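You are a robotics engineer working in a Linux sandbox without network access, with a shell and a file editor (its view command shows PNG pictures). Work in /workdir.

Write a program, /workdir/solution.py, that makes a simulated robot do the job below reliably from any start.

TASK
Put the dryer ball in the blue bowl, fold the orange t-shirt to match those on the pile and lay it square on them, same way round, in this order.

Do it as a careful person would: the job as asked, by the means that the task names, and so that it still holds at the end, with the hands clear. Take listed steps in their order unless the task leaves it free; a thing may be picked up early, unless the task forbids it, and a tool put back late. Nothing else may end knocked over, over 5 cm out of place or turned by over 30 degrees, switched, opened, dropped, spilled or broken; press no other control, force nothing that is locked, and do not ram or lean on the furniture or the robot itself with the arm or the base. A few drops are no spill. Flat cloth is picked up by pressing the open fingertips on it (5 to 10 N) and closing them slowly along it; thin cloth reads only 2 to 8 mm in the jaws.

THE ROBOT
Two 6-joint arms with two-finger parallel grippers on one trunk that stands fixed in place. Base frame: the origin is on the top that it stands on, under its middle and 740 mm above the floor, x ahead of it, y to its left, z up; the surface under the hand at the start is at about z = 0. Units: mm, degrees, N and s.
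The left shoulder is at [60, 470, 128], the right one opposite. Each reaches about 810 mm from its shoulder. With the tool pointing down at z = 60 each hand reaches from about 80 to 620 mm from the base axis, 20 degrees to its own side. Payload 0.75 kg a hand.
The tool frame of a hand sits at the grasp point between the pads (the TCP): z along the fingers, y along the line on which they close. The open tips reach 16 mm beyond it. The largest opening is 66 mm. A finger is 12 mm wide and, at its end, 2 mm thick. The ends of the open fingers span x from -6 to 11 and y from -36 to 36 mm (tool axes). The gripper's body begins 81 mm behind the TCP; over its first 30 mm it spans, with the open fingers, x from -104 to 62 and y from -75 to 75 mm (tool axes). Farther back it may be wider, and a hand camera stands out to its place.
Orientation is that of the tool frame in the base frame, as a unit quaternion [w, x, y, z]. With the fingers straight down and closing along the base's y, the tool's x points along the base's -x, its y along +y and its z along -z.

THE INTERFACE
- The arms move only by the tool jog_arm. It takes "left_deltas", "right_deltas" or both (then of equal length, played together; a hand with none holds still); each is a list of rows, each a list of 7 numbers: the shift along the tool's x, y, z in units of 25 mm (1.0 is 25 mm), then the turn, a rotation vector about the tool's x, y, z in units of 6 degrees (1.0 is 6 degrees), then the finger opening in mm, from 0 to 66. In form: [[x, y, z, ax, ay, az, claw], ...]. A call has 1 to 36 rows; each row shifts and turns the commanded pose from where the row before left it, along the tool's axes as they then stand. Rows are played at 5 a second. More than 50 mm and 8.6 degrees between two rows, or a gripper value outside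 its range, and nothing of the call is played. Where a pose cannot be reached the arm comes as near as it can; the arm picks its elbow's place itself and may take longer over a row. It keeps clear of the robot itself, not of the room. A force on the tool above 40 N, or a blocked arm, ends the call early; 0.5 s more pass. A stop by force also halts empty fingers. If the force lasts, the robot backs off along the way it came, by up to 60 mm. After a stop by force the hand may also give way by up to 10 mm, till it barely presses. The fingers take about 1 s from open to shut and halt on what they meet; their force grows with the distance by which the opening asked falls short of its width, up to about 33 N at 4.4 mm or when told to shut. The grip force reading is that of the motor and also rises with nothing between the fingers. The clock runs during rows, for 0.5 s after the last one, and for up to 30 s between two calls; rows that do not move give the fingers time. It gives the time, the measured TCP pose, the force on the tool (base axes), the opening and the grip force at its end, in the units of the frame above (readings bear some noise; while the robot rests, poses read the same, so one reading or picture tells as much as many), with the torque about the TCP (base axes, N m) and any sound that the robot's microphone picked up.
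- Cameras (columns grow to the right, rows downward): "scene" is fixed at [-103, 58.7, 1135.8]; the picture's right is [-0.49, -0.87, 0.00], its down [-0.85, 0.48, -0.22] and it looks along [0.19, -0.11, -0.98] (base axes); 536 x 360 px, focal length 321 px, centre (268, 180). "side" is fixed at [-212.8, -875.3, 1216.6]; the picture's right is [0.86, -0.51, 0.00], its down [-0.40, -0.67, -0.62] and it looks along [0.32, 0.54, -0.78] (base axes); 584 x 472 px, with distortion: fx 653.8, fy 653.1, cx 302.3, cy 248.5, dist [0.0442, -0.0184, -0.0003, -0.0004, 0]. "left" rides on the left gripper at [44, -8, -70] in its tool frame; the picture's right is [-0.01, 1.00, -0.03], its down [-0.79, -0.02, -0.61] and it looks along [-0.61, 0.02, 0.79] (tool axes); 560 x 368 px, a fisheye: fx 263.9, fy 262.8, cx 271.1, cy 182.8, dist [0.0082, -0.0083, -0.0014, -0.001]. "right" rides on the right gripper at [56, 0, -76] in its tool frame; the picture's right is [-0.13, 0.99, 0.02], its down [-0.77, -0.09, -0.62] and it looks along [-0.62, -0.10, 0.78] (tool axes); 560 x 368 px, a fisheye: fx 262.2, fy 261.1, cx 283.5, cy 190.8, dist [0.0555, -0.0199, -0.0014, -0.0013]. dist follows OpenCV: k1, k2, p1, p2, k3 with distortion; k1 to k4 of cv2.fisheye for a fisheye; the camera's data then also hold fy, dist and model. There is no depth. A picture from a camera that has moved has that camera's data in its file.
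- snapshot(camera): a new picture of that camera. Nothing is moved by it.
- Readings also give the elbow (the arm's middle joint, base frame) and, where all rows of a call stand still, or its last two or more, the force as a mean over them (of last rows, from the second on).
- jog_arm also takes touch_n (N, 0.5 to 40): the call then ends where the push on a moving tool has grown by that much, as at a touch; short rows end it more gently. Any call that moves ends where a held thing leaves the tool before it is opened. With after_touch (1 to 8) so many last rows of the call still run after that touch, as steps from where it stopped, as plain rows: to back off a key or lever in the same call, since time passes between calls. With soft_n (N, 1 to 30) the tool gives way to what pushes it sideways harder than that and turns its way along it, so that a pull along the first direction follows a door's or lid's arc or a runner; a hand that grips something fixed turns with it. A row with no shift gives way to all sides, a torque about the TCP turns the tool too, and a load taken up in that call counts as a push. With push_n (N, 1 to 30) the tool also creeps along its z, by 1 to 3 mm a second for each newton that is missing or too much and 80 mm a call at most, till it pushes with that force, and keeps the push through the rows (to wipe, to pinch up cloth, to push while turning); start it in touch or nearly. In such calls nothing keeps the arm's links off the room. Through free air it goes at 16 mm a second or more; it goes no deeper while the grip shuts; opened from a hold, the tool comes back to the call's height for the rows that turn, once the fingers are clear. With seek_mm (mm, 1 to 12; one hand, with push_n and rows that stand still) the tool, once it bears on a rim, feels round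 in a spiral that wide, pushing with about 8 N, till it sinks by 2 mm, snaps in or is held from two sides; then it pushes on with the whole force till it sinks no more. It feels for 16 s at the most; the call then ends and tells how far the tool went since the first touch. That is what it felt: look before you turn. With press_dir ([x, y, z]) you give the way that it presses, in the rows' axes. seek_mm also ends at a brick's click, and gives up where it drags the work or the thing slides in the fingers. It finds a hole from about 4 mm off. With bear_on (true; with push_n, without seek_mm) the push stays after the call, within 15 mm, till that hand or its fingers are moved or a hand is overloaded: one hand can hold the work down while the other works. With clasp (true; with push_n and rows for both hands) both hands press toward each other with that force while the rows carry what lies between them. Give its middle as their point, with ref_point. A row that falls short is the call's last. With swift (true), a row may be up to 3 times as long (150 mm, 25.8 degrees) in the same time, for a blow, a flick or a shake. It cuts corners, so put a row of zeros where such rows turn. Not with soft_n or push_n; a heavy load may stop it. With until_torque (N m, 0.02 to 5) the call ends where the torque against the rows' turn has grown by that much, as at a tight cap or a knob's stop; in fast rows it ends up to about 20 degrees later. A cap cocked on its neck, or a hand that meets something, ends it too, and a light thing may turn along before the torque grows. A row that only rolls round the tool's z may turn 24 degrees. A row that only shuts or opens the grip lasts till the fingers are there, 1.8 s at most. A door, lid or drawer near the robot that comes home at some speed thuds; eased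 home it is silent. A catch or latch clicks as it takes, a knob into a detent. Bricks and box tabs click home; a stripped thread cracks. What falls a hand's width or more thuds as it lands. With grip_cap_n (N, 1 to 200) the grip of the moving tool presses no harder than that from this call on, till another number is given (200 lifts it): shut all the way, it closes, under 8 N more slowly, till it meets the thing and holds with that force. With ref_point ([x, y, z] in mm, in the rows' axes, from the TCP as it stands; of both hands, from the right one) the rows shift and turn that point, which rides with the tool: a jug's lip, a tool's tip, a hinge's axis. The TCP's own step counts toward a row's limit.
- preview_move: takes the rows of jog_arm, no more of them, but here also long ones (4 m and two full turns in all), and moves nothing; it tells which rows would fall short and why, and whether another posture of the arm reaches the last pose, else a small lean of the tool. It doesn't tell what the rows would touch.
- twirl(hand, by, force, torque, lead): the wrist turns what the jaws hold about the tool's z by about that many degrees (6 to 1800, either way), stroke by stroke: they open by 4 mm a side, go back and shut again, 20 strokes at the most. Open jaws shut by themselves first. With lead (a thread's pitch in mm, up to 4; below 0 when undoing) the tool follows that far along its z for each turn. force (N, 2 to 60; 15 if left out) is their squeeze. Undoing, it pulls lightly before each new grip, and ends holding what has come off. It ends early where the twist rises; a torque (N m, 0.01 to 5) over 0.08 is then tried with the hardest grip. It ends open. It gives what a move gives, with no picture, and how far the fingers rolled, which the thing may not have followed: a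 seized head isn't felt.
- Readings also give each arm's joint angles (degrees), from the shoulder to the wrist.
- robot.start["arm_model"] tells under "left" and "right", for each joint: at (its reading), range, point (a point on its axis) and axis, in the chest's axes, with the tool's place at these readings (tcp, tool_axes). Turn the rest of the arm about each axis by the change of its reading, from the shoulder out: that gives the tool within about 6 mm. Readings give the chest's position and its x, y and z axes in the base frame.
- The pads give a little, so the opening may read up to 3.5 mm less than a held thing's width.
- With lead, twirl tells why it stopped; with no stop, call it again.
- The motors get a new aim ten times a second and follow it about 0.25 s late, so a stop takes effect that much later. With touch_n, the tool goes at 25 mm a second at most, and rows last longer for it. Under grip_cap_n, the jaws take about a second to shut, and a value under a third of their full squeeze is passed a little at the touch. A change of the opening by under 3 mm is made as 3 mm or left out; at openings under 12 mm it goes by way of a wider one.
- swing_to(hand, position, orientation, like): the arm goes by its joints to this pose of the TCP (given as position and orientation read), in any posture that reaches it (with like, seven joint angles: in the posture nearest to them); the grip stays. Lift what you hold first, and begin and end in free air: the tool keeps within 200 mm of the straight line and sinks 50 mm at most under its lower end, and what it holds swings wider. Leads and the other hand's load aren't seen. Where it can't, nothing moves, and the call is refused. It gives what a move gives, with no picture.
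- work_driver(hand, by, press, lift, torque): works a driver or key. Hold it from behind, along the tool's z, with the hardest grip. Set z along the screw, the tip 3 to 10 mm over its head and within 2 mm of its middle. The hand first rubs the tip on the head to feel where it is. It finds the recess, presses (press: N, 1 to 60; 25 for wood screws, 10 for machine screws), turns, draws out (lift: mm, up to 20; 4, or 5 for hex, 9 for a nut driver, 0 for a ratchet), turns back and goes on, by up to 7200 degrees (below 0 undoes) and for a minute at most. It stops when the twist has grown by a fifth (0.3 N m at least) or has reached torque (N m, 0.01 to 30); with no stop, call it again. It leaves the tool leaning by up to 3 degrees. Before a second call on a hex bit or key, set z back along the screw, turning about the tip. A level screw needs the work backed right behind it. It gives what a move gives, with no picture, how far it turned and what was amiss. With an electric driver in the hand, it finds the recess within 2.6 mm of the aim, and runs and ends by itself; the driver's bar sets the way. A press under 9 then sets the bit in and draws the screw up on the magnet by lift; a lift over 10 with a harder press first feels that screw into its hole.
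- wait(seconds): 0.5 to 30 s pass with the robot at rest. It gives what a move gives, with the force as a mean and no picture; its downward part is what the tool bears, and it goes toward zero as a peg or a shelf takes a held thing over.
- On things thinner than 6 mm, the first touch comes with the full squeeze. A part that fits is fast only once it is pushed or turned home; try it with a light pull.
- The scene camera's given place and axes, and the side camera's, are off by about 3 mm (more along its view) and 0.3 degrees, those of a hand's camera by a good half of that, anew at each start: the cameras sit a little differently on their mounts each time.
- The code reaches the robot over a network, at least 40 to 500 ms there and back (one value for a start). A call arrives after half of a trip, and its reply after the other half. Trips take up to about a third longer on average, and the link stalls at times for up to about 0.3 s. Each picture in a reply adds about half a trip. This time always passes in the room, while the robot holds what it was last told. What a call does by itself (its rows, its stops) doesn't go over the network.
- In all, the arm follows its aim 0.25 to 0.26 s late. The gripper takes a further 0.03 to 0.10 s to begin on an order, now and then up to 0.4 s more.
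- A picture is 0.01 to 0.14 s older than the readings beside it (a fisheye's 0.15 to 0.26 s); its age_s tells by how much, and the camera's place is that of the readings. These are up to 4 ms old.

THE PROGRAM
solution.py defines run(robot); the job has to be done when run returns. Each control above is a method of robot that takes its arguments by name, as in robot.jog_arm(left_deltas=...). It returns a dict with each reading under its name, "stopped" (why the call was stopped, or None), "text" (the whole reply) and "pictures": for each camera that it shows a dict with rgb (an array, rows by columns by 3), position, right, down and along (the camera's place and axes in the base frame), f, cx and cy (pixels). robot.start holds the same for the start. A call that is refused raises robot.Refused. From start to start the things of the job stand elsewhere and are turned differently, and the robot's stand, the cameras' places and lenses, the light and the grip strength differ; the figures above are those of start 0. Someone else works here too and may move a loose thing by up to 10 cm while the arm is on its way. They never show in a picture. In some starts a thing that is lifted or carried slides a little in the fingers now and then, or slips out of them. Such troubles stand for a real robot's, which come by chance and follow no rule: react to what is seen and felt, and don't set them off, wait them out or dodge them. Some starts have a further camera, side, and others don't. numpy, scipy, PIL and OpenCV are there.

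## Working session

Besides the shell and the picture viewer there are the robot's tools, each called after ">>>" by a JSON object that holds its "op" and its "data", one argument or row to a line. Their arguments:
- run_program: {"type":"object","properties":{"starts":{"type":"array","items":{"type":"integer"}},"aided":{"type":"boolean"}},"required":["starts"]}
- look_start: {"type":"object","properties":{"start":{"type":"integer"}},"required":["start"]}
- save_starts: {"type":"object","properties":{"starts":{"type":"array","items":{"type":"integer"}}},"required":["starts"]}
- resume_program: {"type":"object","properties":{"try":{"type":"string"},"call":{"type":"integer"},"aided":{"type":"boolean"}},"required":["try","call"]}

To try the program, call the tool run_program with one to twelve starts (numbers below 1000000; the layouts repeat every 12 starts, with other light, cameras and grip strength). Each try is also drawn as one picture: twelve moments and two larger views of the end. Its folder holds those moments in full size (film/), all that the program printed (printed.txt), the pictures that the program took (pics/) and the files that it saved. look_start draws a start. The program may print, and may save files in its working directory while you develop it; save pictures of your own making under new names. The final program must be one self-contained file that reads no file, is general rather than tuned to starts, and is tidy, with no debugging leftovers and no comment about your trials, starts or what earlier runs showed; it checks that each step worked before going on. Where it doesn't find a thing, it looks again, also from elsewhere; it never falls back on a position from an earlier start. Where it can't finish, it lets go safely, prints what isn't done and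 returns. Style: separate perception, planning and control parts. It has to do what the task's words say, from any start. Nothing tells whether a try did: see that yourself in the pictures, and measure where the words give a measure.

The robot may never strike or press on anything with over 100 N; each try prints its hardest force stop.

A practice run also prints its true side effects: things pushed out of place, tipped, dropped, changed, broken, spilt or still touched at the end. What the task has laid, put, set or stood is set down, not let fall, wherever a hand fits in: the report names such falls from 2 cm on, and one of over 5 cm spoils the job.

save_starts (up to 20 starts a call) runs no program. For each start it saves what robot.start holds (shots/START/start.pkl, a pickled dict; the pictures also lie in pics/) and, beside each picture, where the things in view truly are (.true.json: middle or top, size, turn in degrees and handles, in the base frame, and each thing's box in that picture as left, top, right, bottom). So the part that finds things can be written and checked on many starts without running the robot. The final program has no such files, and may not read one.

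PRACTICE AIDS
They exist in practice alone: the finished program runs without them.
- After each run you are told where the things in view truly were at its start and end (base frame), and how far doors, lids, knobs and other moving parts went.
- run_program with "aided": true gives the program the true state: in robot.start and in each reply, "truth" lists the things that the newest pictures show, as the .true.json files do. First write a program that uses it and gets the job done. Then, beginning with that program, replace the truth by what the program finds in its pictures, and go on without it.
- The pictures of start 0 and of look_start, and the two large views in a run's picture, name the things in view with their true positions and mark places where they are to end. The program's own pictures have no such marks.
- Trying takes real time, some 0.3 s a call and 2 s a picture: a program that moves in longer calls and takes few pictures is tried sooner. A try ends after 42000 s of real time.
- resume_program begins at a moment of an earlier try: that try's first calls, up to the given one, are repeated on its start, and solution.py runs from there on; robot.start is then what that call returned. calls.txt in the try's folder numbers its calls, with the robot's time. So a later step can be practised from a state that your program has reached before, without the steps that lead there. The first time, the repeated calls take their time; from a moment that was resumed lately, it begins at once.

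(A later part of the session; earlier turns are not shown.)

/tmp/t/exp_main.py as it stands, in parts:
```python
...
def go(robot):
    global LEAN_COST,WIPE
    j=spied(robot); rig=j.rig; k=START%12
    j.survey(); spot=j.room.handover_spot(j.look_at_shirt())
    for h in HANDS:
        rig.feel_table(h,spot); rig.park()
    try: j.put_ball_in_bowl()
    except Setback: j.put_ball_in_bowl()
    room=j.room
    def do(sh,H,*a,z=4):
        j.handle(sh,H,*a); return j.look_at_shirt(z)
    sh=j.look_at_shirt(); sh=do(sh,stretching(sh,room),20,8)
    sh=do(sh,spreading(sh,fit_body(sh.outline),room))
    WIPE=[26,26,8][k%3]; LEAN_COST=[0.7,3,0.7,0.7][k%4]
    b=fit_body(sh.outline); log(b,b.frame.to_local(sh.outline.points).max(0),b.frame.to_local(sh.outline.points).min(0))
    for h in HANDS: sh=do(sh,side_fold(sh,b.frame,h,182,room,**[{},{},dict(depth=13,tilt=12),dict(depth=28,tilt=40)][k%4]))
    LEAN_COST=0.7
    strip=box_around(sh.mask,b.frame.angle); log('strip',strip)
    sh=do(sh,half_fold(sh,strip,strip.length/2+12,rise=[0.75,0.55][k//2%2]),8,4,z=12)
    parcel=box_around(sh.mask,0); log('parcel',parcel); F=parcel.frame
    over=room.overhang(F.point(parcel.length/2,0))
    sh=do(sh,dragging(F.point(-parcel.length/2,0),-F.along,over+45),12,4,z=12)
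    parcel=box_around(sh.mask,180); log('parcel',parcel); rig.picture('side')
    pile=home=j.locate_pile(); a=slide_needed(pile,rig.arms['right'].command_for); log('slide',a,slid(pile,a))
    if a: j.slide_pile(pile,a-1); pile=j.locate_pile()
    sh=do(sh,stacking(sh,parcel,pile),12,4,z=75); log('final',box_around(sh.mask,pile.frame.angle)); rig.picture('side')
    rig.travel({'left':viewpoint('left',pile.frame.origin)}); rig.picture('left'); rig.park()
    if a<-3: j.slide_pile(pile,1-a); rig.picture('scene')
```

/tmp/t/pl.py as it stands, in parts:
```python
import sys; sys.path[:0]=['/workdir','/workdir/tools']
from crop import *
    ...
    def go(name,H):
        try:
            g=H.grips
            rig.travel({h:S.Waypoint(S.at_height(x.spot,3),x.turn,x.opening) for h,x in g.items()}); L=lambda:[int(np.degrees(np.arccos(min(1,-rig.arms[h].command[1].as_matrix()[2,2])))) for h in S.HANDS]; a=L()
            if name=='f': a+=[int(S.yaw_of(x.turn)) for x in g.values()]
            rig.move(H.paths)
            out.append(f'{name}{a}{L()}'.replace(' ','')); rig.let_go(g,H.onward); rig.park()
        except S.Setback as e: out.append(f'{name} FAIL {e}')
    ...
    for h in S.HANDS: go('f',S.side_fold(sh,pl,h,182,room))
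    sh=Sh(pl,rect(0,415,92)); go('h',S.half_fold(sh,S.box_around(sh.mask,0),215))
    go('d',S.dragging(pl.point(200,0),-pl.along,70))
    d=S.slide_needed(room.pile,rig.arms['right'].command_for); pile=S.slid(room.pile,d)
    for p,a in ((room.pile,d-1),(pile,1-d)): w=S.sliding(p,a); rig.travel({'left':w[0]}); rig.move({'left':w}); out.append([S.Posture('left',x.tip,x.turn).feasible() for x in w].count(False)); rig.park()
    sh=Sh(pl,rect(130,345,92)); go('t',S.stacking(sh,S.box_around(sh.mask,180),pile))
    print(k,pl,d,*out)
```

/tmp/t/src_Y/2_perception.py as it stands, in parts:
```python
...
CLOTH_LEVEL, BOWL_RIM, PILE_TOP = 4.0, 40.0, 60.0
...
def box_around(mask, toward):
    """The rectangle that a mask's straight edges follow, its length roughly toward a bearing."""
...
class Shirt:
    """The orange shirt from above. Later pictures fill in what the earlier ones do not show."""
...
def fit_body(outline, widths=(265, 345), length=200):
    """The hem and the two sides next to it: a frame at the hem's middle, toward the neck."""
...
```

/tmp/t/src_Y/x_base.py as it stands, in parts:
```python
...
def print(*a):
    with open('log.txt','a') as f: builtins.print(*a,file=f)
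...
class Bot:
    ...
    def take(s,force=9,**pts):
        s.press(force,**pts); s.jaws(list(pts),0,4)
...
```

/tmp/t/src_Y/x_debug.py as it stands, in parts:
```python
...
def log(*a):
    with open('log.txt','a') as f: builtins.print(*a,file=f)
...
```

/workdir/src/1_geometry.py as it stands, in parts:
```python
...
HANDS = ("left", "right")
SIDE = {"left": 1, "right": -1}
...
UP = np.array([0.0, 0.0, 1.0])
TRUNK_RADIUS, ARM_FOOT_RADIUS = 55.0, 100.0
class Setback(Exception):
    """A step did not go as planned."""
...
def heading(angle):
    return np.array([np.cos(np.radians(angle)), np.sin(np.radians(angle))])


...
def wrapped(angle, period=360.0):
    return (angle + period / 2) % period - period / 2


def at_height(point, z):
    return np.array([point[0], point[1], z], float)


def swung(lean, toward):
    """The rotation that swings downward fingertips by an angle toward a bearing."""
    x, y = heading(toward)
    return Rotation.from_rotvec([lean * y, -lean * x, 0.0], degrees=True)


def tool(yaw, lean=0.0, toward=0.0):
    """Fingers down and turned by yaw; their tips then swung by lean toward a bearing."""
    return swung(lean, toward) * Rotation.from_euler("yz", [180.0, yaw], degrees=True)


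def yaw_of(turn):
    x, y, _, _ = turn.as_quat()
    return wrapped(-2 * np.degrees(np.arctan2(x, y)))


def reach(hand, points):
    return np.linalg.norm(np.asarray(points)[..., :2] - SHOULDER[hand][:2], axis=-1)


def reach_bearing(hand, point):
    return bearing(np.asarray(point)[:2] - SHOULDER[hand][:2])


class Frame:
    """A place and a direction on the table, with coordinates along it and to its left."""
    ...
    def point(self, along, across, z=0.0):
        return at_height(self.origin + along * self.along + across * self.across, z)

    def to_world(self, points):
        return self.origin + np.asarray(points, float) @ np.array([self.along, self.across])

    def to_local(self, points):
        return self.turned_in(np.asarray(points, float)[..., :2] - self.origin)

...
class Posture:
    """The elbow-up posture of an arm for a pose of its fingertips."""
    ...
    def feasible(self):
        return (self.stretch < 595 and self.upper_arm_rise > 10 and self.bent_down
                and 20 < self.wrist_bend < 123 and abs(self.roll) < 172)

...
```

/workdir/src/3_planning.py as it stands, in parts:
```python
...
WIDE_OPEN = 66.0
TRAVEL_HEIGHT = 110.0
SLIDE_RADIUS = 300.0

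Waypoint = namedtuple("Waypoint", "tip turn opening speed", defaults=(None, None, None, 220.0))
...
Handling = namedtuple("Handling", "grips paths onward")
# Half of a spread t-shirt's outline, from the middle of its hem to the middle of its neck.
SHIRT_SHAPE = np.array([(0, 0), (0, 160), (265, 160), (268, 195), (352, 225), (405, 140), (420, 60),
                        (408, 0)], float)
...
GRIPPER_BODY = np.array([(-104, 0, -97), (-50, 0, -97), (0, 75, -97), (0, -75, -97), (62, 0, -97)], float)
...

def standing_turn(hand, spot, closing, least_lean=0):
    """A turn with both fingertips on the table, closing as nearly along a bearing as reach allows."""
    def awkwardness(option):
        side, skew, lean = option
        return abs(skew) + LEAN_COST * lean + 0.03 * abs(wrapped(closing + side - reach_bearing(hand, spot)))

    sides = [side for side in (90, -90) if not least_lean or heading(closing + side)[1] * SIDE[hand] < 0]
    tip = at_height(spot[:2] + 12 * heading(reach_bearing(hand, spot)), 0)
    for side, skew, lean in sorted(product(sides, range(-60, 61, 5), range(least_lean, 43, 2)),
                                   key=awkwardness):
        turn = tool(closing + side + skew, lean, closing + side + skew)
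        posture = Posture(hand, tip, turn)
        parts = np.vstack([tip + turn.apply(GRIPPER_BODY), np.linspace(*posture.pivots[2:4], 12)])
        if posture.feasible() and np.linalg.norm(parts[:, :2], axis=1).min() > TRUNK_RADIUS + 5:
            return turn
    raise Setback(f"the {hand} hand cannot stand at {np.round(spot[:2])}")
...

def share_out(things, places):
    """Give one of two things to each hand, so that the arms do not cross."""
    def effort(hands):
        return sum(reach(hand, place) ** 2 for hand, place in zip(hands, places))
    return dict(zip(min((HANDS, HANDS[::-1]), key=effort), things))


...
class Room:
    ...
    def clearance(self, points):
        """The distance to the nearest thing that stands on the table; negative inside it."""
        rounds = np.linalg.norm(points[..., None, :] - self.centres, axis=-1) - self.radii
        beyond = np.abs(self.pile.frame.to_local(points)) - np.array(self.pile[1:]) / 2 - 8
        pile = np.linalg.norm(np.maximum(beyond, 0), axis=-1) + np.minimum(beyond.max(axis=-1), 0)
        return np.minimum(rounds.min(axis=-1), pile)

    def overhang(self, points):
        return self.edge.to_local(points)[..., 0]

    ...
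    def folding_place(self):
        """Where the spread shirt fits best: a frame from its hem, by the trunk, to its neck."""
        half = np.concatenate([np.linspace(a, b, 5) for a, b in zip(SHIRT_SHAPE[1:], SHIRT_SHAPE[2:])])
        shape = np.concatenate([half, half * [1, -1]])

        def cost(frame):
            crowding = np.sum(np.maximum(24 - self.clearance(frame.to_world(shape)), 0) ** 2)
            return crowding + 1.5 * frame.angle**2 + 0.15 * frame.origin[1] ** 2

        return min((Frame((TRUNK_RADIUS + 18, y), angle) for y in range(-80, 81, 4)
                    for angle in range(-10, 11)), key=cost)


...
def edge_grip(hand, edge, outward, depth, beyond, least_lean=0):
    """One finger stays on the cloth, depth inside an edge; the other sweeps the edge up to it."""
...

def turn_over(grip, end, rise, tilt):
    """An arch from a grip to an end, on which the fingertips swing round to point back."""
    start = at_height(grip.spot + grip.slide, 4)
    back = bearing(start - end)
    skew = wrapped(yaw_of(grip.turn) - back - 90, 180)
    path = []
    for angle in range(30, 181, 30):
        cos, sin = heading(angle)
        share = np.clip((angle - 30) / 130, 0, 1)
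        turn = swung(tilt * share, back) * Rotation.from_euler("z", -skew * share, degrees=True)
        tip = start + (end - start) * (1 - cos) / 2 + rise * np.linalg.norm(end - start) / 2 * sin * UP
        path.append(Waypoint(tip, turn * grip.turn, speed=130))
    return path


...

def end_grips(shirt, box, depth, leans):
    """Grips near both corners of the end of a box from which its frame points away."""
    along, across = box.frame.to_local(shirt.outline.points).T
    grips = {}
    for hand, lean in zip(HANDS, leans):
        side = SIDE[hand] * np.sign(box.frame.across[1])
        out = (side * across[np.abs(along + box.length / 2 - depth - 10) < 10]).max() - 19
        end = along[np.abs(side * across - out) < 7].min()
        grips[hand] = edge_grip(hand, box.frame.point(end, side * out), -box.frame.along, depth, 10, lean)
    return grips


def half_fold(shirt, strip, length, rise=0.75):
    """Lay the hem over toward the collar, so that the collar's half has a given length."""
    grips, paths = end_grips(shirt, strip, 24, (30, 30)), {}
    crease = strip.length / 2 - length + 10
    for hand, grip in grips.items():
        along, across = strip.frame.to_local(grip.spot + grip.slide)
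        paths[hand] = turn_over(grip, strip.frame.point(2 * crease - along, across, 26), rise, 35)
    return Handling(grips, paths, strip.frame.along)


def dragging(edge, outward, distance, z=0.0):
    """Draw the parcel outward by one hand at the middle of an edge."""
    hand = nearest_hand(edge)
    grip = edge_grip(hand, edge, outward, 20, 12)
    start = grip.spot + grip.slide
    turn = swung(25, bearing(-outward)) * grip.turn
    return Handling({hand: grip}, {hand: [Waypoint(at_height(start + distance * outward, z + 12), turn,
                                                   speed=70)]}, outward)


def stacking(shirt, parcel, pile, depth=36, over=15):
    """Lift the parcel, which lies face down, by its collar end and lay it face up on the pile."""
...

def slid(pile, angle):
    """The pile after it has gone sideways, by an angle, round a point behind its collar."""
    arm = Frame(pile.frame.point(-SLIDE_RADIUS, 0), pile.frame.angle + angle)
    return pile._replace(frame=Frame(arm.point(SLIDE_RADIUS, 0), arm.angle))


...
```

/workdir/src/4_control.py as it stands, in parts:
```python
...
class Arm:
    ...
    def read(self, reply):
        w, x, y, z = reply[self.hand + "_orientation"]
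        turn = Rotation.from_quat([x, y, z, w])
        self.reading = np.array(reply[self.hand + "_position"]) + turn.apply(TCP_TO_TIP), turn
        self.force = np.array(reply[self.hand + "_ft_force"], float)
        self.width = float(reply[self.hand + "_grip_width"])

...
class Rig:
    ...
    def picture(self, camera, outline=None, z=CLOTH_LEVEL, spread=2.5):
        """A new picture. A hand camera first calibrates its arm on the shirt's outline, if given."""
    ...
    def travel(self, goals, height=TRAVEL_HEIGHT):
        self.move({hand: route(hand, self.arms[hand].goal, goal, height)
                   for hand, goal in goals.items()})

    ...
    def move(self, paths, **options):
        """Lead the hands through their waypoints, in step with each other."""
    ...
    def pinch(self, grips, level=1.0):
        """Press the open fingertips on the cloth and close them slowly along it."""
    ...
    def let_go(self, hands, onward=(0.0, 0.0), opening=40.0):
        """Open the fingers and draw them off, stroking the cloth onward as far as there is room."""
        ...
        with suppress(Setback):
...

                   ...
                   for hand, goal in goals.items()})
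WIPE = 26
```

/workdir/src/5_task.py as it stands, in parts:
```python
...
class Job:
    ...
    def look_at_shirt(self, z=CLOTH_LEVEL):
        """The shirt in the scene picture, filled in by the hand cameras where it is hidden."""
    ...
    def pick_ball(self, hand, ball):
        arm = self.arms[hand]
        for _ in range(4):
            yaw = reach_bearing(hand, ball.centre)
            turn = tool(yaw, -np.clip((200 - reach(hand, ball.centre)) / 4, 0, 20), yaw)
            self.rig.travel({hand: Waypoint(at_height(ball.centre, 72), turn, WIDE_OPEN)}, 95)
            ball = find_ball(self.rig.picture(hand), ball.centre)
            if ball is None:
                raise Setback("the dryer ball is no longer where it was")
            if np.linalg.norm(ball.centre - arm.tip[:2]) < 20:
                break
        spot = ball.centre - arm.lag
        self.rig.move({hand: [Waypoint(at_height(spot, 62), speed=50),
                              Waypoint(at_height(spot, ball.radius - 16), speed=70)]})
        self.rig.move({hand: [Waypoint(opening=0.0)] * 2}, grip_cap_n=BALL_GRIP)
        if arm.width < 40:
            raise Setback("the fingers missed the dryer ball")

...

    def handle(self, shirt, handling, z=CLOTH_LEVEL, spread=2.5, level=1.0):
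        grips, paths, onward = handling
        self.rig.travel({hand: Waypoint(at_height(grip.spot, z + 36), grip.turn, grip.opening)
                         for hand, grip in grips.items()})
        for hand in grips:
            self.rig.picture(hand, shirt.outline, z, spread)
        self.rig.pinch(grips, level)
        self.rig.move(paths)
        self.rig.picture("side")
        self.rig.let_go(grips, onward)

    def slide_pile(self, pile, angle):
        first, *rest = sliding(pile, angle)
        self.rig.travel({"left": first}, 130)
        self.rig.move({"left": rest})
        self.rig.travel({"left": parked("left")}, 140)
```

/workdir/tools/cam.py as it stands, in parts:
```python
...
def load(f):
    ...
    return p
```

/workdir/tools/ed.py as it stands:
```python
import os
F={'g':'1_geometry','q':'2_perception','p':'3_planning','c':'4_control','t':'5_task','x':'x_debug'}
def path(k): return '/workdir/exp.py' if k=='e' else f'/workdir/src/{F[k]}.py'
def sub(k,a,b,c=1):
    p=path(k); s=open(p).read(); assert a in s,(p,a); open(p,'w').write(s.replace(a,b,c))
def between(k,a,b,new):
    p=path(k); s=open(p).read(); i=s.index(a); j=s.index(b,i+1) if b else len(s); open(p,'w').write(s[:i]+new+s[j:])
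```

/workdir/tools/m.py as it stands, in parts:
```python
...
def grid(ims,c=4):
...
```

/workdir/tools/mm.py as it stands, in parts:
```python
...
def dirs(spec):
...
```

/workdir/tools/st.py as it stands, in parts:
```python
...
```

View /workdir/v/a.png

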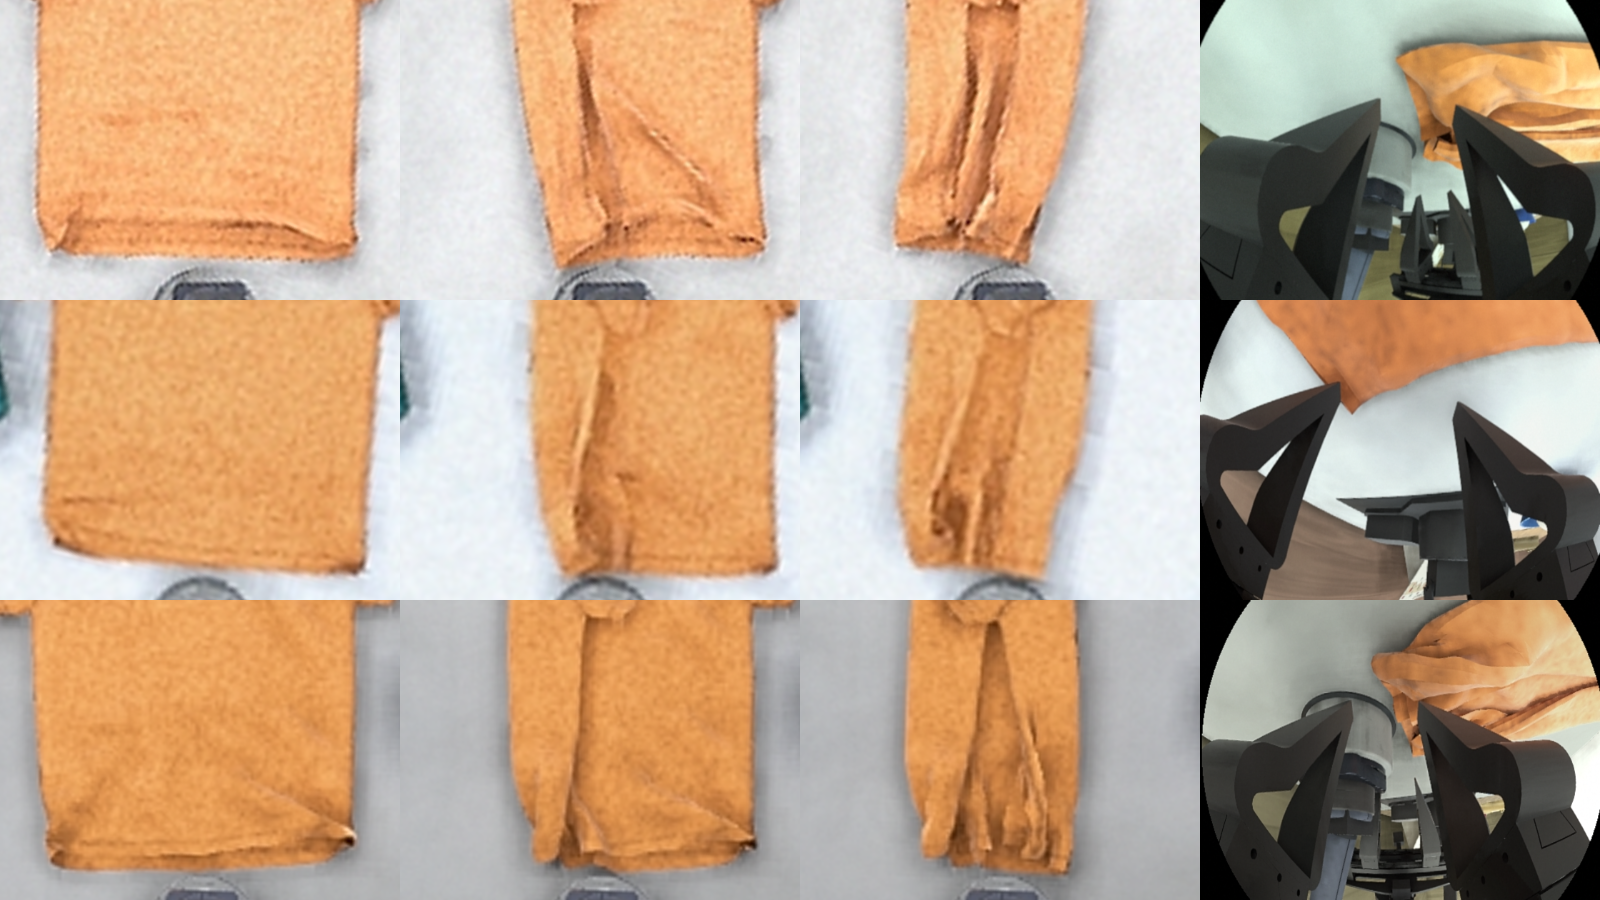

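```bash
cd /workdir; grep -n "def edge_job" -A42 runs/009_start0/solution.py | cut -c1-260; grep -n "def let_go" -A12 runs/009_start0/solution.py | cut -c1-200
```

```text
588:def edge_job(rig,sh,F,h,sg,a=30,depth=20,out=10,tilt=45,half=90,zend=14):
589-    loc=F.to_local(sh.outline.points); m=(abs(loc[:,0]-a)<10)&(sg*loc[:,1]>0); e=(sg*loc[m,1]).max()
590-    spot=F.point(a,sg*(e+(out-depth)/2)); yaw,turn,lean=reachable(rig,h,spot,F.angle+90)
591-    b0=e-depth; r=b0-half; log('edge',h,sg,e,lean)
592-    if lean>2:
593-        spot=F.point(a,sg*(e-12)); return (spot,turn,30),arc(F,sg,a,b0+8,a,half-r-8,r*0.9,yaw,tilt,zend=zend)
594-    return (spot,turn,depth+out,-sg*F.across*(depth+out)/2),arc(F,sg,a,b0,a,half-r+4,r*0.85,yaw,tilt,zend=zend)
595-def sleeve_job(rig,sh,F,h,sg,tilt=45,half=90,aim=0):
596-    loc=F.to_local(sh.outline.points); c=F.to_local(farthest(sh.outline,sg*F.across+aim*F.along,loc[:,0]>200))
597-    a,e=c[0]-(4 if aim==0 else -12),sg*c[1]
598-    spot=F.point(a,sg*(e-14)); yaw,turn,lean=reachable(rig,h,spot,F.angle+90); log('sleeve',h,sg,a,e,lean)
599-    b0=e-30; r=b0-half
600-    if lean>2:
601-        spot=F.point(a,sg*(e-22)); yaw,turn,lean=reachable(rig,h,spot,F.angle+90)
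602-        return (spot,turn,36),arc(F,sg,a,b0+8,a,half-r,r*0.8,yaw,tilt,start=turn,zend=18)
603-    return (spot,turn,36,-sg*F.across*16),arc(F,sg,a,b0,a,half-r+8,r*0.8,yaw,tilt,zend=18)
604-def do(rig,sh,jobs,see=True):
605-    take(rig,sh,{h:j[0] for h,j in jobs.items()})
606-    rig.move({h:j[1] for h,j in jobs.items()}); rig.picture('side')
607-    release(rig,list(jobs),24)
608-    return look(rig,list(jobs))
609-def body(sh):
610-    b=fit_body(sh.outline); log('body',b.frame.origin,b.frame.angle,b.width,b.match); return b.frame
611-def run(robot):
612-    spy=Spy(robot); rig=Rig(spy); spy.rig=rig; v=START//12
613-    if v<4:
614-        sh=s2y(rig,s1(rig,True)); F=body(sh)
615-        k=[dict(),dict(tilt=60,depth=26,out=4),dict(tilt=20),dict(depth=16,out=12,half=82)][v]
616-        for sg in (1,-1):
617-            sh=do(rig,sh,{'right':edge_job(rig,sh,F,'right',sg,**k),'left':sleeve_job(rig,sh,F,'left',sg,tilt=k.get('tilt',45))})
618-        return
619-    sh=s2x(rig,s1(rig,False),hem=85,cy=0); F=body(sh)
620-    if v<8:
621-        aim=[0,0,-0.9,-0.9][v-4]; k=[dict(),dict(a=60,depth=16,half=82),dict(half=82),dict(a=60,depth=26,out=4)][v-4]
622-        for h in HANDS: sh=do(rig,sh,{h:sleeve_job(rig,sh,F,h,SIDE[h],tilt=30,aim=aim)})
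623-        for h in HANDS: sh=do(rig,sh,{h:edge_job(rig,sh,F,h,SIDE[h],tilt=30,**k)})
624-    elif v<10:
625-        for h in HANDS:
626-            sh=do(rig,sh,{h:edge_job(rig,sh,F,h,SIDE[h],tilt=45,a=[190,120][v-8],half=84)})
627-            sh=do(rig,sh,{h:sleeve_job(rig,sh,F,h,SIDE[h],tilt=30)})
628-    else:
629-        for h,o in (HANDS,HANDS[::-1]):
630-            sh=do(rig,sh,{o:edge_job(rig,sh,F,o,SIDE[h],tilt=50,a=[50,75][v-10],half=[90,84][v-10]),h:sleeve_job(rig,sh,F,h,SIDE[h],tilt=30)})
```

```bash
cd /workdir; grep -n "def release" -A6 runs/009_start0/solution.py | cut -c1-260; grep -n "def arc" -A9 runs/009_start0/solution.py | cut -c1-260; cd tools; rm -f ../v/a.png; python3 - <<'E'
from st import *
ims=[]
for d in dirs('009'):
    f=sorted(glob.glob(d+'/pics/*scene.png'))[-1]; t=top(load(f),0,0,520,-260,300,1.9,False); cv2.putText(t,d.split('start')[-1],(2,12),0,0.45,(0,0,255),1); ims.append(t)
cv2.imwrite('/workdir/v/a.png',grid(ims,6))
E
```

```text
543:def release(rig,hands=HANDS,w=30): rig.move({h:[W(opening=w)] for h in hands})
544-def carry(rig,F,path,span,yaws,lean=0,order=HANDS):
545-    rig.move({h:[W(F.point(a,sg*span/2,z),tool(yaws[h],lean,reach_bearing(h,F.point(a,sg*span/2))),None,210) for a,z in path] for h,sg in zip(order,(1,-1))})
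546-def s1(rig,up):
547-    L=np.array([225,-12.]); R=np.array([368,-183.])
548-    take(rig,None,{'left':(L,tool(-110),50),'right':(R,tool(0),50)},60,0)
549-    rig.move({'left':[W((260,30,150))],'right':[W((340,-210,150))]})
575:def arc(F,sg,a0,b0,a1,b1,height,yaw,tilt,start=None,zend=14):
576-    out=[]
577-    for t in (30,60,90,120,150,180):
578-        u=(1-np.cos(np.radians(t)))/2; k=np.clip((t-30)/130,0,1)
579-        r=tool(yaw,tilt*k,F.angle+90*sg) if start is None else start
580-        out.append(W(F.point(a0+(a1-a0)*u,sg*(b0+(b1-b0)*u),height*np.sin(np.radians(t))+zend*u+4*(1-u)),r,None,130))
581-    return out
582-def reachable(rig,h,spot,close):
583-    yaw=yaw_closing_along(h,spot,close); to=reach_bearing(h,spot)
584-    for lean in range(0,80,2):
```

View /workdir/v/a.png

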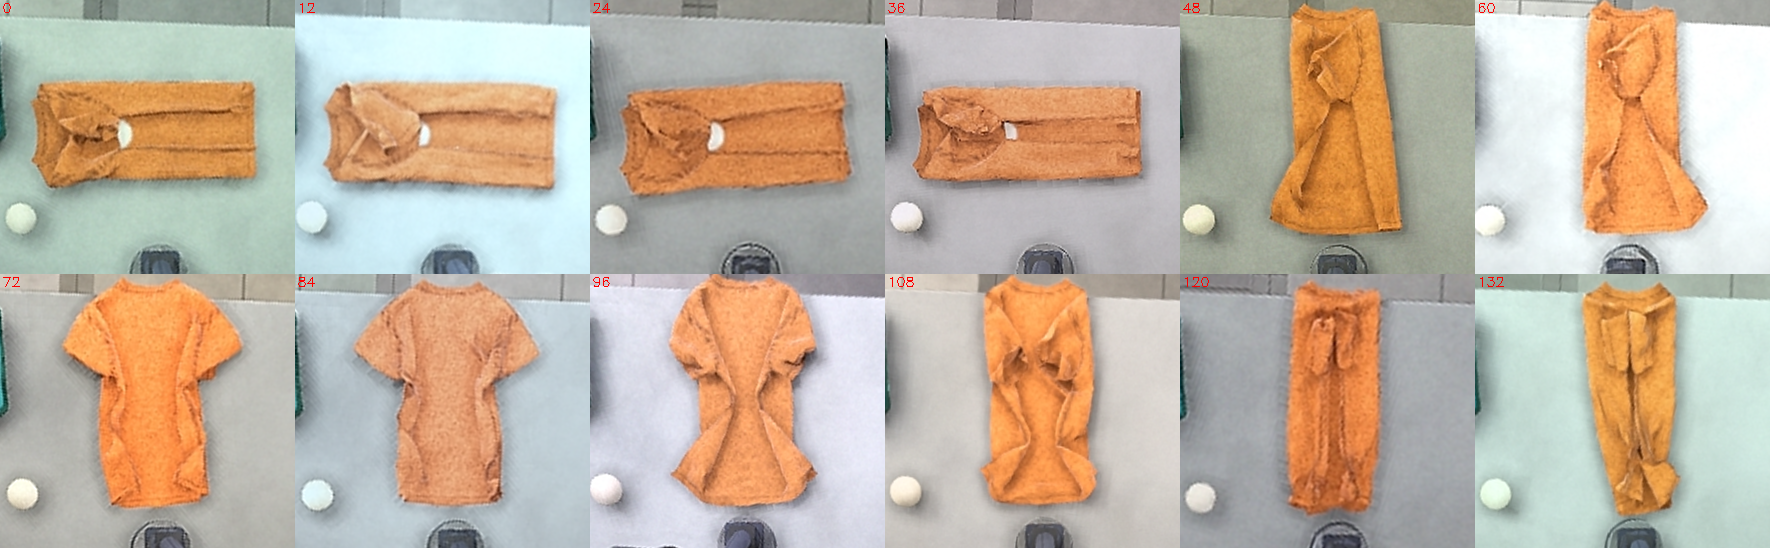

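```bash
cd /workdir; grep -E "press|pinch|do/handle" runs/014_start208/log.txt | tail -6 | cut -c1-150; echo; grep -E "press|pinch|do/handle|!!" runs/014_start207/log.txt | tail -13 | cut -c1-150; echo; cat runs/014_*/log.txt | grep "handle/pinch" | grep -o "w[0-9.]*" | sort | uniq -c | awk '{printf "%s:%s ",$2,$1}'; echo; cat runs/014_*/log.txt | grep '!!' | cut -c1-90 | sed 's/[0-9]\+/N/g' | sort | uniq -c
```

```text
[80 161s/1015] do/handle l[394 9 23] e[-3 -1 5] F[ 1 -2 3] w3.9 L17 | r[84 81 11] e[ 0 0 -3] F[4 9 2] w2.4 L46
[87 179s/1118] do/handle l[ 79 -138 39] e[ 0 2 -1] F[-1 8 2] w33.9 L31 | r[ 398 -189 45] e[-1 2 5] F[1 0 3] w33.6 L1
[90 181s/1138] pinch/press l[ 80 -146 11] e[ 1 -4 22] F[ 2 0 18] w34.5 L32 | r[ 402 -182 7] e[ 2 11 11] F[ 3 5 10] w32.7 L1
[91 182s/1155] pinch/press l[ 80 -146 11] e[ 1 -4 10] F[-2 8 7] w33.6 L32
[92 184s/1195] handle/pinch l[ 74 -132 11] e[ 1 -5 10] F[ 3 -14 10] w2.4 L32 | r[ 403 -177 0] e[ 3 -1 5] F[-7 -7 5] w0.0 L1
[93 187s/1256] do/handle l[80 7 17] e[1 0 3] F[ 2 -3 2] w2.4 L39 | r[409 23 21] e[-1 0 3] F[-5 -9 1] w0.0 L16

[56 112s/139] pinch/press l[230 61 3] e[ 2 -5 9] F[-1 0 9] w49.9 L1 | r[ 311 -143 0] e[3 3 7] F[1 0 7] w49.9 L1
[57 116s/217] handle/pinch l[233 61 3] e[ 5 -5 9] F[ 1 -2 11] w4.5 L1 | r[ 310 -141 0] e[3 6 8] F[ 3 5 10] w4.2 L1
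[58 122s/360] do/handle l[152 83 22] e[ 2 -4 7] F[ 1 -2 5] w4.2 L20 | r[ 152 -193 21] e[2 2 6] F[2 0 4] w4.2 L21
[65 138s/500] do/handle l[408 73 47] e[ 1 -1 7] F[ 1 -2 4] w34.2 L10 | r[ 405 -187 46] e[1 1 6] F[0 0 3] w34.2 L10
[68 142s/515] pinch/press l[408 70 4] e[ 1 -5 12] F[ 2 -2 8] w34.6 L11 | r[ 404 -188 2] e[1 2 6] F[1 0 5] w34.2 L11
[69 143s/529] pinch/press r[ 404 -187 1] e[ 2 3 10] F[-2 -1 10] w34.2 L11
[70 146s/582] handle/pinch l[407 69 4] e[ 1 -6 12] F[-3 3 9] w3.5 L11 | r[ 403 -184 1] e[ 0 5 10] F[-4 -1 10] w2.6 L11
[71 154s/707] do/handle l[88 85 13] e[ 4 -2 3] F[ 1 -2 4] w3.2 L10 | r[ 93 -171 14] e[3 4 4] F[1 1 4] w2.6 L10
[78 169s/911] do/handle l[377 193 45] e[ 2 -3 6] F[ 2 -1 3] w34.2 L1 | r[ 69 107 43] e[2 2 3] F[ 1 -4 2] w39.4 L1
[81 173s/980] pinch/press l[379 195 6] e[ 6 -3 10] F[ 4 -2 9] w34.2 L2 | r[ 68 107 2] e[ 2 3 11] F[ 0 9 16] w37.4 L1
[82 175s/1036] handle/pinch l[376 182 3] e[3 0 7] F[-5 7 10] w2.9 L1 | r[68 92 2] e[ 2 7 11] F[ 1 14 12] w2.9 L2
[83 180s/1127] do/handle l[383 -45 49] e[ 0 6 32] F[ 1 -3 4] w2.9 L18 | r[75 26 20] e[4 6 6] F[ 1 9 -2] w2.6 L28
   !! ["right hand out of reach, approached as far as the arm can: row 16 (row 16: the arm would meet the robot's body; short by 6.0 mm and 0.0 degree

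w0.0:1 w1.4:1 w1.8:1 w2.0:1 w2.2:1 w2.3:5 w2.4:3 w2.5:2 w2.6:4 w2.7:5 w2.9:5 w23.7:1 w25.2:1 w3.0:5 w3.1:3 w3.2:1 w3.3:2 w3.4:2 w3.5:3 w3.6:2 w3.8:1 w4.0:1 w4.1:2 w4.2:7 w4.3:2 w4.5:5 w4.6:1 w4.7:1 w5.0:2 w5.2:1 w5.8:1 w5.9:1 w6.2:1 w7.4:1 w8.1:2 
      1    !! ["left hand out of reach, approached as far as the arm can: row N (row N: the arm 
      2    !! ["left hand out of reach, approached as far as the arm can: row N (row N: the arm wo
      3    !! ["right hand out of reach, approached as far as the arm can: row N (row N: the arm
      2    !! ["right hand out of reach, approached as far as the arm can: row N (row N: the arm w
      1    !! ['heard: thud']
      1    !! ['left hand out of reach, approached as far as the arm can: row N (row N: the arm 
      2    !! ['right hand out of reach, approached as far as the arm can: row N (row N: the arm w
      1    !! ['stopped in row N (left hand): the force on the tool passed its limit at N N (the 
      1    !! ['stopped in row N (left hand): the held thing left the tool; the commanded pose is 
```

```bash
cd /workdir; grep -B2 thud runs/014_*/log.txt | cut -c1-170; cp /tmp/t/exp_main.py exp.py; cat > /tmp/t/e2.py <<'E'
import sys; sys.path.insert(0,'/workdir/tools')
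from ed import *
between('p','def standing_turn','def share_out','''def clears_trunk(hand, tip, turn, opening):
    """Whether fingertips, gripper and forearm keep clear of the trunk, which thins upward."""
    fingertips = tip + turn.apply([(0, side * opening / 2, 0) for side in (1, -1)])
    forearm = np.linspace(*Posture(hand, tip, turn).pivots[2:4], 12)
    return all(np.linalg.norm(points[:, :2], axis=1).min() > least for points, least in (
        (fingertips, TRUNK_RADIUS + 20), (tip + turn.apply(GRIPPER_BODY), TRUNK_RADIUS), (forearm, 40)))


def standing_turn(hand, spot, closing, least_lean=0, opening=36.0):
    """A turn with both fingertips on the table, closing as nearly along a bearing as reach allows."""
    def awkwardness(option):
        side, skew, lean = option
        return abs(skew) + 0.7 * lean + 0.03 * abs(wrapped(closing + side - reach_bearing(hand, spot)))

    sides = [side for side in (90, -90) if not least_lean or heading(closing + side)[1] * SIDE[hand] < 0]
    tip = at_height(spot, 0)
    beyond = tip + at_height(12 * heading(reach_bearing(hand, spot)), 0)
    for side, skew, lean in sorted(product(sides, range(-60, 61, 5), range(least_lean, 43, 2)),
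                                   key=awkwardness):
        turn = tool(closing + side + skew, lean, closing + side + skew)
        if Posture(hand, beyond, turn).feasible() and clears_trunk(hand, tip, turn, opening):
            return turn
    raise Setback(f"the {hand} hand cannot stand at {np.round(spot[:2])}")


''')
sub('p','SHIRT_SHAPE = np.array([(0, 0), (0, 160), (265, 160)','SHIRT_SHAPE = np.array([(0, 0), (0, 168), (70, 168), (265, 160)')
sub('p','TRUNK_RADIUS + 18, y','HEM_LINE, y')
sub('p','SLIDE_RADIUS = 300.0','SLIDE_RADIUS = 300.0\nHEM_LINE = TRUNK_RADIUS + 53')
between('p','def turn_over','def end_grips','''def arch(start, end, rise, first_turn, last_turn):
    """The path on which an edge of cloth is turned over."""
    spin = (last_turn * first_turn.inv()).as_rotvec()
    path = []
    for angle in range(30, 181, 30):
        cos, sin = heading(angle)
        tip = start + (end - start) * (1 - cos) / 2 + rise * np.linalg.norm(end - start) / 2 * sin * UP
        turn = Rotation.from_rotvec(np.clip((angle - 30) / 130, 0, 1) * spin) * first_turn
        path.append(Waypoint(tip, turn, speed=130))
    return path


def side_fold(shirt, frame, hand, width, room, at=30, tilt=25):
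    """Fold a hand's side in: that hand takes the sleeve, the other one the corner of the hem."""
    side, other = SIDE[hand], HANDS[1 - HANDS.index(hand)]
    along, out = (frame.to_local(shirt.outline.points) * [1, side]).T

    def edge_at(level):
        """How far out the cloth goes there, or else as far as there is room for a finger."""
        outs = np.arange(out[np.abs(along - level) < 8].max(initial=0), -1, -2)
        finger = frame.to_world([(level, side * (value + 8)) for value in outs])
        return outs[(room.clearance(finger) > 16) & (room.overhang(finger) < -16)].max(initial=0)

    cuff = max(range(240, 360, 5), key=lambda level: edge_at(level) - 0.1 * abs(level - 330))
    grips, paths = {}, {}
    for holder, level, depth, beyond, z, tilt in ((other, at, 20, 10, 18, tilt), (hand, cuff, 28, 6, 22, 25)):
        edge = edge_at(level)
        grip = grips[holder] = edge_grip(holder, frame.point(level, side * edge), side * frame.across,
                                         depth, beyond)
        yaw = yaw_of(grip.turn) + wrapped(frame.angle - yaw_of(grip.turn), 180)
        paths[holder] = arch(frame.point(level, side * (edge - depth), 4),
                             frame.point(level, side * (width + 4 + depth - edge), z),
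                             0.85, grip.turn, tool(yaw, tilt, frame.angle + 90 * side))
    return Handling(grips, paths, -side * frame.across)


''')
between('p','def half_fold','def dragging','''def drawing_in(shirt, strip):
    """Lift the strip's hem so high that its collar comes in from beyond the table's edge."""
    grips = end_grips(shirt, strip, 22, (30, 30))
    return Handling(grips, {hand: [Waypoint(at_height(grip.spot + grip.slide, 205), speed=130)]
                            for hand, grip in grips.items()}, None)


def half_fold(grips, collar, total, length, rise=0.75):
    """Lay the held hem over, toward a frame at the collar, leaving a parcel of a given length."""
    paths = {}
    for hand, grip in grips.items():
        across = collar.to_local(grip.spot + grip.slide)[1]
        paths[hand] = arch(collar.point(22 - total, across, 4),
                           collar.point(total - 2 * length - 33, across, 28),
                           rise, grip.turn, swung(35, collar.angle + 180) * grip.turn)
    return paths


''')
sub('p','def slid(pile','''def stacking2(shirt, parcel, pile, length, depth=22):
    """Lift the parcel, which lies face down, by its fold and draw it face up on to the pile."""
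    grips, paths = end_grips(shirt, parcel, depth, (14, 40)), {}
    hang = length - depth
    for hand, grip in grips.items():
        along, across = parcel.frame.to_local(grip.spot + grip.slide)
        brink = Frame(pile.frame.point(-length / 2, across), pile.frame.angle)
        turn = Rotation.from_euler("z", wrapped(brink.angle - parcel.frame.angle), degrees=True) * grip.turn
        high = PILE_TOP + hang + 35
        paths[hand] = [Waypoint(parcel.frame.point(along + share * hang, across, z), speed=140)
                       for share, z in ((0.0, 0.55 * hang), (0.0, high))]
        paths[hand].append(Waypoint(brink.point(-30, 0, high), turn, speed=140))
        for ahead, up in ((-0.15, 1.1), (-0.1, 0.85), (0.3, 0.72), (0.6, 0.45), (0.82, 0.22), (0.92, 0.13)):
            tip = brink.point(ahead * hang, 0, PILE_TOP + up * hang)
            tilt = swung(30 * max(ahead, 0), brink.angle + 180) if hand == "left" else swung(0, 0)
            paths[hand].append(Waypoint(tip, tilt * turn, speed=110 if up < 1 else 20))
        paths[hand].append(Waypoint(brink.point(hang, 0, PILE_TOP + 18), speed=50))
    return Handling(grips, paths, pile.frame.along)


def slid(pile''')
between('c','    def let_go','WIPE = 26','''    def let_go(self, hands, opening=24.0):
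        """Open the fingers just enough, so that they do not plough the cloth, and draw them off."""
        goals = {hand: self.arms[hand].goal for hand in hands}
        self.move({hand: [Waypoint(opening=opening)] for hand in hands})
        self.move({hand: [Waypoint(goal.tip + 18 * UP - 25 * goal.turn.apply(UP), speed=90)]
                   for hand, goal in goals.items()})
''')
sub('c','WIPE = 26\n','')
between('t','    def handle','    def slide_pile','''    def take(self, shirt, grips, z=CLOTH_LEVEL, spread=2.5, level=1.0):
        self.rig.travel({hand: Waypoint(at_height(grip.spot, z + 36), grip.turn, grip.opening)
                         for hand, grip in grips.items()})
        for hand in grips:
            self.rig.picture(hand, shirt.outline, z, spread)
        self.rig.pinch(grips, level)

    def lay(self, paths):
        self.rig.move(paths)
        self.rig.picture("side")
        self.rig.let_go(paths)

    def handle(self, shirt, handling, *sight):
        self.take(shirt, handling.grips, *sight)
        self.lay(handling.paths)

''')
sub('t','''            turn = tool(yaw, -np.clip((200 - reach(hand, ball.centre)) / 4, 0, 20), yaw)
''','''            turn = tool(yaw, -np.clip((200 - reach(hand, ball.centre)) / 4, 0, 20), yaw)
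            if not clears_trunk(hand, at_height(ball.centre, 0), turn, WIDE_OPEN):
                turn = standing_turn(hand, ball.centre, yaw + 90, opening=WIDE_OPEN)
''')
between('e','    WIPE=[','    pile=home','''    b=fit_body(sh.outline); log(b,b.frame.to_local(sh.outline.points).max(0),b.frame.to_local(sh.outline.points).min(0))
    for h in HANDS: sh=do(sh,side_fold(sh,b.frame,h,182,room,at=[28,45][k%2],tilt=[25,45][k//2%2]))
    strip=box_around(sh.mask,b.frame.angle); log('strip',strip); F=strip.frame; total=425; L=[214,222,222][k%3]
    H=drawing_in(sh,strip); j.take(sh,H.grips,8,4)
    if k%3==1: P=half_fold(H.grips,Frame(F.point(total-strip.length/2,0),F.angle),total,L)
    else:
        rig.move(H.paths); rig.picture('side'); loc=F.to_local(Shirt([rig.picture('scene')]).outline.points); log('collar',F.point(loc[:,0].max(),0))
        P={h:p[2:] for h,p in half_fold(H.grips,Frame(F.point(loc[:,0].max(),0),F.angle),total,L,0.85).items()}
    j.lay(P); sh=j.look_at_shirt(12)
    parcel=box_around(sh.mask,0 if k%3 else 180); log('parcel',parcel)
''')
sub('e','stacking(sh,parcel,pile)','stacking2(sh,parcel,pile,L if k%3==1 else parcel.length) if k%3 else stacking(sh,parcel,pile)')
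E
python3 /tmp/t/e2.py; ./mk; python3 - <<'E'
s=open('/tmp/t/pl.py').read()
s=s.replace("rig.let_go(g,H.onward)","rig.let_go(g)").replace("go('h',S.half_fold(sh,S.box_around(sh.mask,0),215))","H=S.drawing_in(sh,S.box_around(sh.mask,0)); go('i',H); go('h',H._replace(paths=S.half_fold(H.grips,S.Frame(pl.point(425,0),pl.angle),425,222)))").replace("    go('d',S.dragging(pl.point(200,0),-pl.along,70))\n","")
s=s.replace("    print(k,","    go('t2',S.stacking2(sh,S.box_around(sh.mask,0),pile,220))\n    print(k,").replace("rect(130,345,92)","rect(100,315,92)").replace(" out.append([S.Posture('left',x.tip,x.turn).feasible() for x in w].count(False));","")
open('/tmp/t/pl.py','w').write(s)
E
python3 /tmp/t/pl.py
```

```text
runs/014_start206/log.txt-   ball 0.07 [440. 545.]
runs/014_start206/log.txt-[62 113s/115] put_ball_in_bowl/search l[340 497 197] e[ 0 -3 -1] F[1 0 4] w65.6 L1 | r[300 -96 347] e[ 0 -2 -4] F[-6 -8 -6] w66.0 L19
runs/014_start206/log.txt:   !! ['heard: thud']
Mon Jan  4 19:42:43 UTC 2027
0 F([108.   0.],0.0) -15 s2[9,9][9,9] f[0,31,30,0][18,24] f[32,0,-30,0][25,19] i[29,29][29,29] h[29,29][50,50] t[14,39][27,63] t2[14,42][30,53]
1 F([108.  -4.],-3.0) -3 s2[9,9][9,9] f[0,30,27,-3][21,25] f[28,0,-38,-3][24,14] i[28,29][28,29] h[28,29][49,51] t[14,40][20,54] t2[14,40][30,57]
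2 F([108.   0.],0.0) -10 s2[9,9][9,9] f[0,31,30,0][17,24] f[32,0,-30,0][25,19] i[29,29][29,29] h[29,29][50,50] t[14,39][20,54] t2[14,42][30,55]
3 F([108. -44.],-5.0) 0 s2[9,9][9,9] f[0,0,-5,-5][23,24] f[37,0,-50,-5][24,15] i[29,30][29,30] h[29,30][51,53] t[13,39][18,48] t2[13,41][30,55]
4 F([108.  12.],1.0) -3 s2[9,9][10,10] f[0,32,36,1][16,25] f[30,0,-24,1][25,19] i[29,29][29,29] h[29,29][51,50] t[14,39][16,54] t2[14,41][30,61]
5 F([108.  -4.],-3.0) -2 s2[9,9][9,9] f[0,30,27,-3][19,25] f[28,0,-38,-3][24,15] i[28,29][28,29] h[28,29][49,51] t[14,40][21,54] t2[14,40][30,57]
6 F([108.   0.],0.0) -14 s2[9,9][9,9] f[0,31,30,0][18,24] f[32,0,-30,0][25,17] i[29,29][29,29] h[29,29][50,50] t[14,39][24,54] t2[14,42][30,58]
7 F([108.  28.],1.0) -16 s2[9,9][10,10] f[0,35,41,1][15,25] f[25,0,-14,1][24,23] i[29,29][29,29] h[29,29][50,51] t[14,39][24,54] t2[14,39][30,62]
8 F([108.   0.],0.0) -14 s2[9,9][9,9] f[0,31,30,0][18,24] f[32,0,-30,0][25,16] i[29,29][29,29] h[29,29][50,50] t[14,39][19,71] t2[14,42][30,53]
9 F([108. -16.],-1.0) 0 s2[9,9][10,10] f[0,25,24,-1][19,25] f[32,0,-41,-1][25,16] i[30,29][30,29] h[30,29][50,51] t[13,39][14,54] t2[13,41][30,42]
10 F([108.  -8.],-2.0) 0 s2[9,9][9,9] f[0,32,23,-2][18,25] f[29,0,-37,-2][24,16] i[30,29][30,29] h[30,29][50,51] t[14,40][16,62] t2[14,39][30,55]
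11 F([108. -16.],-1.0) -6 s2[9,9][10,10] f[0,25,24,-1][19,25] f[32,0,-41,-1][25,16] i[30,29][30,29] h[30,29][50,51] t[13,39][20,54] t2[13,41][30,57]
```

```bash
cd /workdir; sed -n '/set_ball_down/,/thud/p' runs/014_start206/log.txt | grep -v truth | cut -c1-170 | head -40; ls runs/014_start206/pics | grep png | sed -n 8,24p | tr '\n' ' '
```

```text
[37 59s/51] set_ball_down/press l[128 94 15] e[ 4 -2 6] F[ 0 -2 6] w54.7 L1
[38 60s/52] put_ball_in_bowl/set_ball_down l[128 93 15] e[ 5 -3 6] F[ 1 -2 4] w65.6 L1
[39 62s/53] put_ball_in_bowl/set_ball_down l[126 99 62] e[ 3 4 -6] F[ 0 -1 -6] w65.6 L1
[40 66s/56] search/park l[338 498 193] e[-2 -2 -5] F[-6 -1 -4] w65.6 L1
   true ball [126.0, 102.0, 21.0]
   ball 0.93 [128.  98.]
found the dryer ball Round(centre=array([128.,  98.]), radius=np.float64(23.0))
[42 72s/61] put_ball_in_bowl/pick_ball r[131 95 68] e[ 3 -3 -4] F[ -2 -10 0] w66.0 L1
   ball 0.79 [129.  99.]
[44 75s/65] put_ball_in_bowl/pick_ball r[130 102 15] e[4 0 2] F[0 2 3] w66.0 L1
[45 76s/67] put_ball_in_bowl/pick_ball r[130 102 12] e[ 4 0 -1] F[ 2 16 8] w53.9 L1
[46 83s/74] put_ball_in_bowl/carry_ball r[ 294 -412 74] e[1 2 4] F[1 0 4] w51.9 L0
[47 85s/77] set_ball_down/press r[ 293 -414 17] e[2 2 4] F[1 1 4] w51.9 L0
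[48 86s/78] set_ball_down/press r[ 294 -414 15] e[2 2 3] F[1 2 4] w51.9 L0
[49 87s/79] set_ball_down/press r[ 295 -414 14] e[3 2 3] F[1 0 4] w51.9 L0
[50 88s/80] set_ball_down/press r[ 295 -414 12] e[3 1 3] F[1 1 3] w51.9 L0
[51 89s/81] set_ball_down/press r[ 294 -414 10] e[3 1 4] F[1 0 4] w51.9 L0
[52 90s/82] set_ball_down/press r[ 294 -414 9] e[3 1 4] F[1 0 4] w51.9 L0
[53 92s/85] search/park r[ 337 -498 194] e[-3 2 -4] F[-6 1 -4] w51.9 L1
   true ball [333.0, -500.0, 211.0]
found the blue bowl Round(centre=array([ 292.6, -413.8]), radius=58.82792663574219)
   ball 0.18 [474. 427.]
[56 98s/93] put_ball_in_bowl/search l[291 366 366] e[ 1 1 -4] F[-1 0 -5] w65.6 L20 | r[ 337 -499 195] e[-3 1 -3] F[-5 1 -5] w51.9 L1
   ball 0.18 [28. 73.]
[58 102s/100] put_ball_in_bowl/search l[154 203 372] e[-1 3 2] F[-4 6 -9] w65.6 L19 | r[ 337 -499 195] e[-3 1 -3] F[-6 0 -5] w51.9 L1
   ball 0.17 [441. 563.]
[60 108s/108] put_ball_in_bowl/search l[300 97 356] e[0 2 6] F[ 2 -4 6] w65.6 L20 | r[ 337 -499 195] e[-3 1 -3] F[-6 0 -4] w51.9 L1
   ball 0.07 [440. 545.]
[62 113s/115] put_ball_in_bowl/search l[340 497 197] e[ 0 -3 -1] F[1 0 4] w65.6 L1 | r[300 -96 347] e[ 0 -2 -4] F[-6 -8 -6] w66.0 L19
   !! ['heard: thud']
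[70 131s/134] set_ball_down/press r[ 298 -413 20] e[6 2 7] F[ 0 0 19] w55.4 L1
[71 132s/135] set_ball_down/press r[ 299 -413 20] e[6 2 5] F[ 0 0 14] w55.4 L1
[72 134s/138] put_ball_in_bowl/set_ball_down r[ 299 -413 20] e[6 2 5] F[-2 0 -1] w66.0 L1
[73 136s/139] put_ball_in_bowl/set_ball_down r[ 289 -415 70] e[-4 0 -5] F[ 0 0 -5] w66.0 L1
[74 138s/140] look_at_shirt/park r[ 336 -500 195] e[-4 0 -3] F[-5 1 -4] w66.0 L1
   true ball [289.0, -417.0, 26.0]
[76 144s/146] do/handle l[222 48 63] e[ 2 -2 7] F[ 1 -2 3] w51.2 L0 | r[ 240 -179 60] e[2 1 4] F[0 1 3] w50.0 L0
   cal left 2.0 [-0.  -0.2 -0.2 -0.1  0.3  0.1] [-0.9  0.7  6.4]
   cal right 3.9 [-0.  -0.2 -0.2 -0.2 -0.1  0. ] [ 0.5 -0.1  4.2]
[79 146s/161] pinch/press l[221 48 5] e[ 3 -3 9] F[ 0 -2 4] w51.2 L1 | r[ 238 -180 3] e[3 1 5] F[0 1 7] w50.0 L0
005_scene.png 035_scene.png 036_scene.png 037_scene.png 039_left.png 050_scene.png 053_right.png 066_scene.png 067_scene.png 069_left.png 072_left.png 074_left.png 077_right.png 081_right.png 092_scene.png 094_left.png 095_right.png 
```

```bash
cd /workdir; python3 - <<'E'
import sys; sys.path.insert(0,'/workdir/tools')
from ed import *
between('c','        for _ in range(6):\n            self.move(paths)','            if not paths','''        for _ in range(12):
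            self.move(paths)
            paths = {}
            for hand in spots:
                arm = self.arms[hand]
                lack = force - arm.force[2]
                if not -7 < lack < 2.5:
                    deeper = lack / arm.stiffness + 1.5 * (lack > 0)
                    paths[hand] = [Waypoint(arm.goal.tip - deeper * UP)]
''')
E
./mk; cp exp.py /tmp/t/exp_main.py
```

```text
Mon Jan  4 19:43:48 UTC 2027
```

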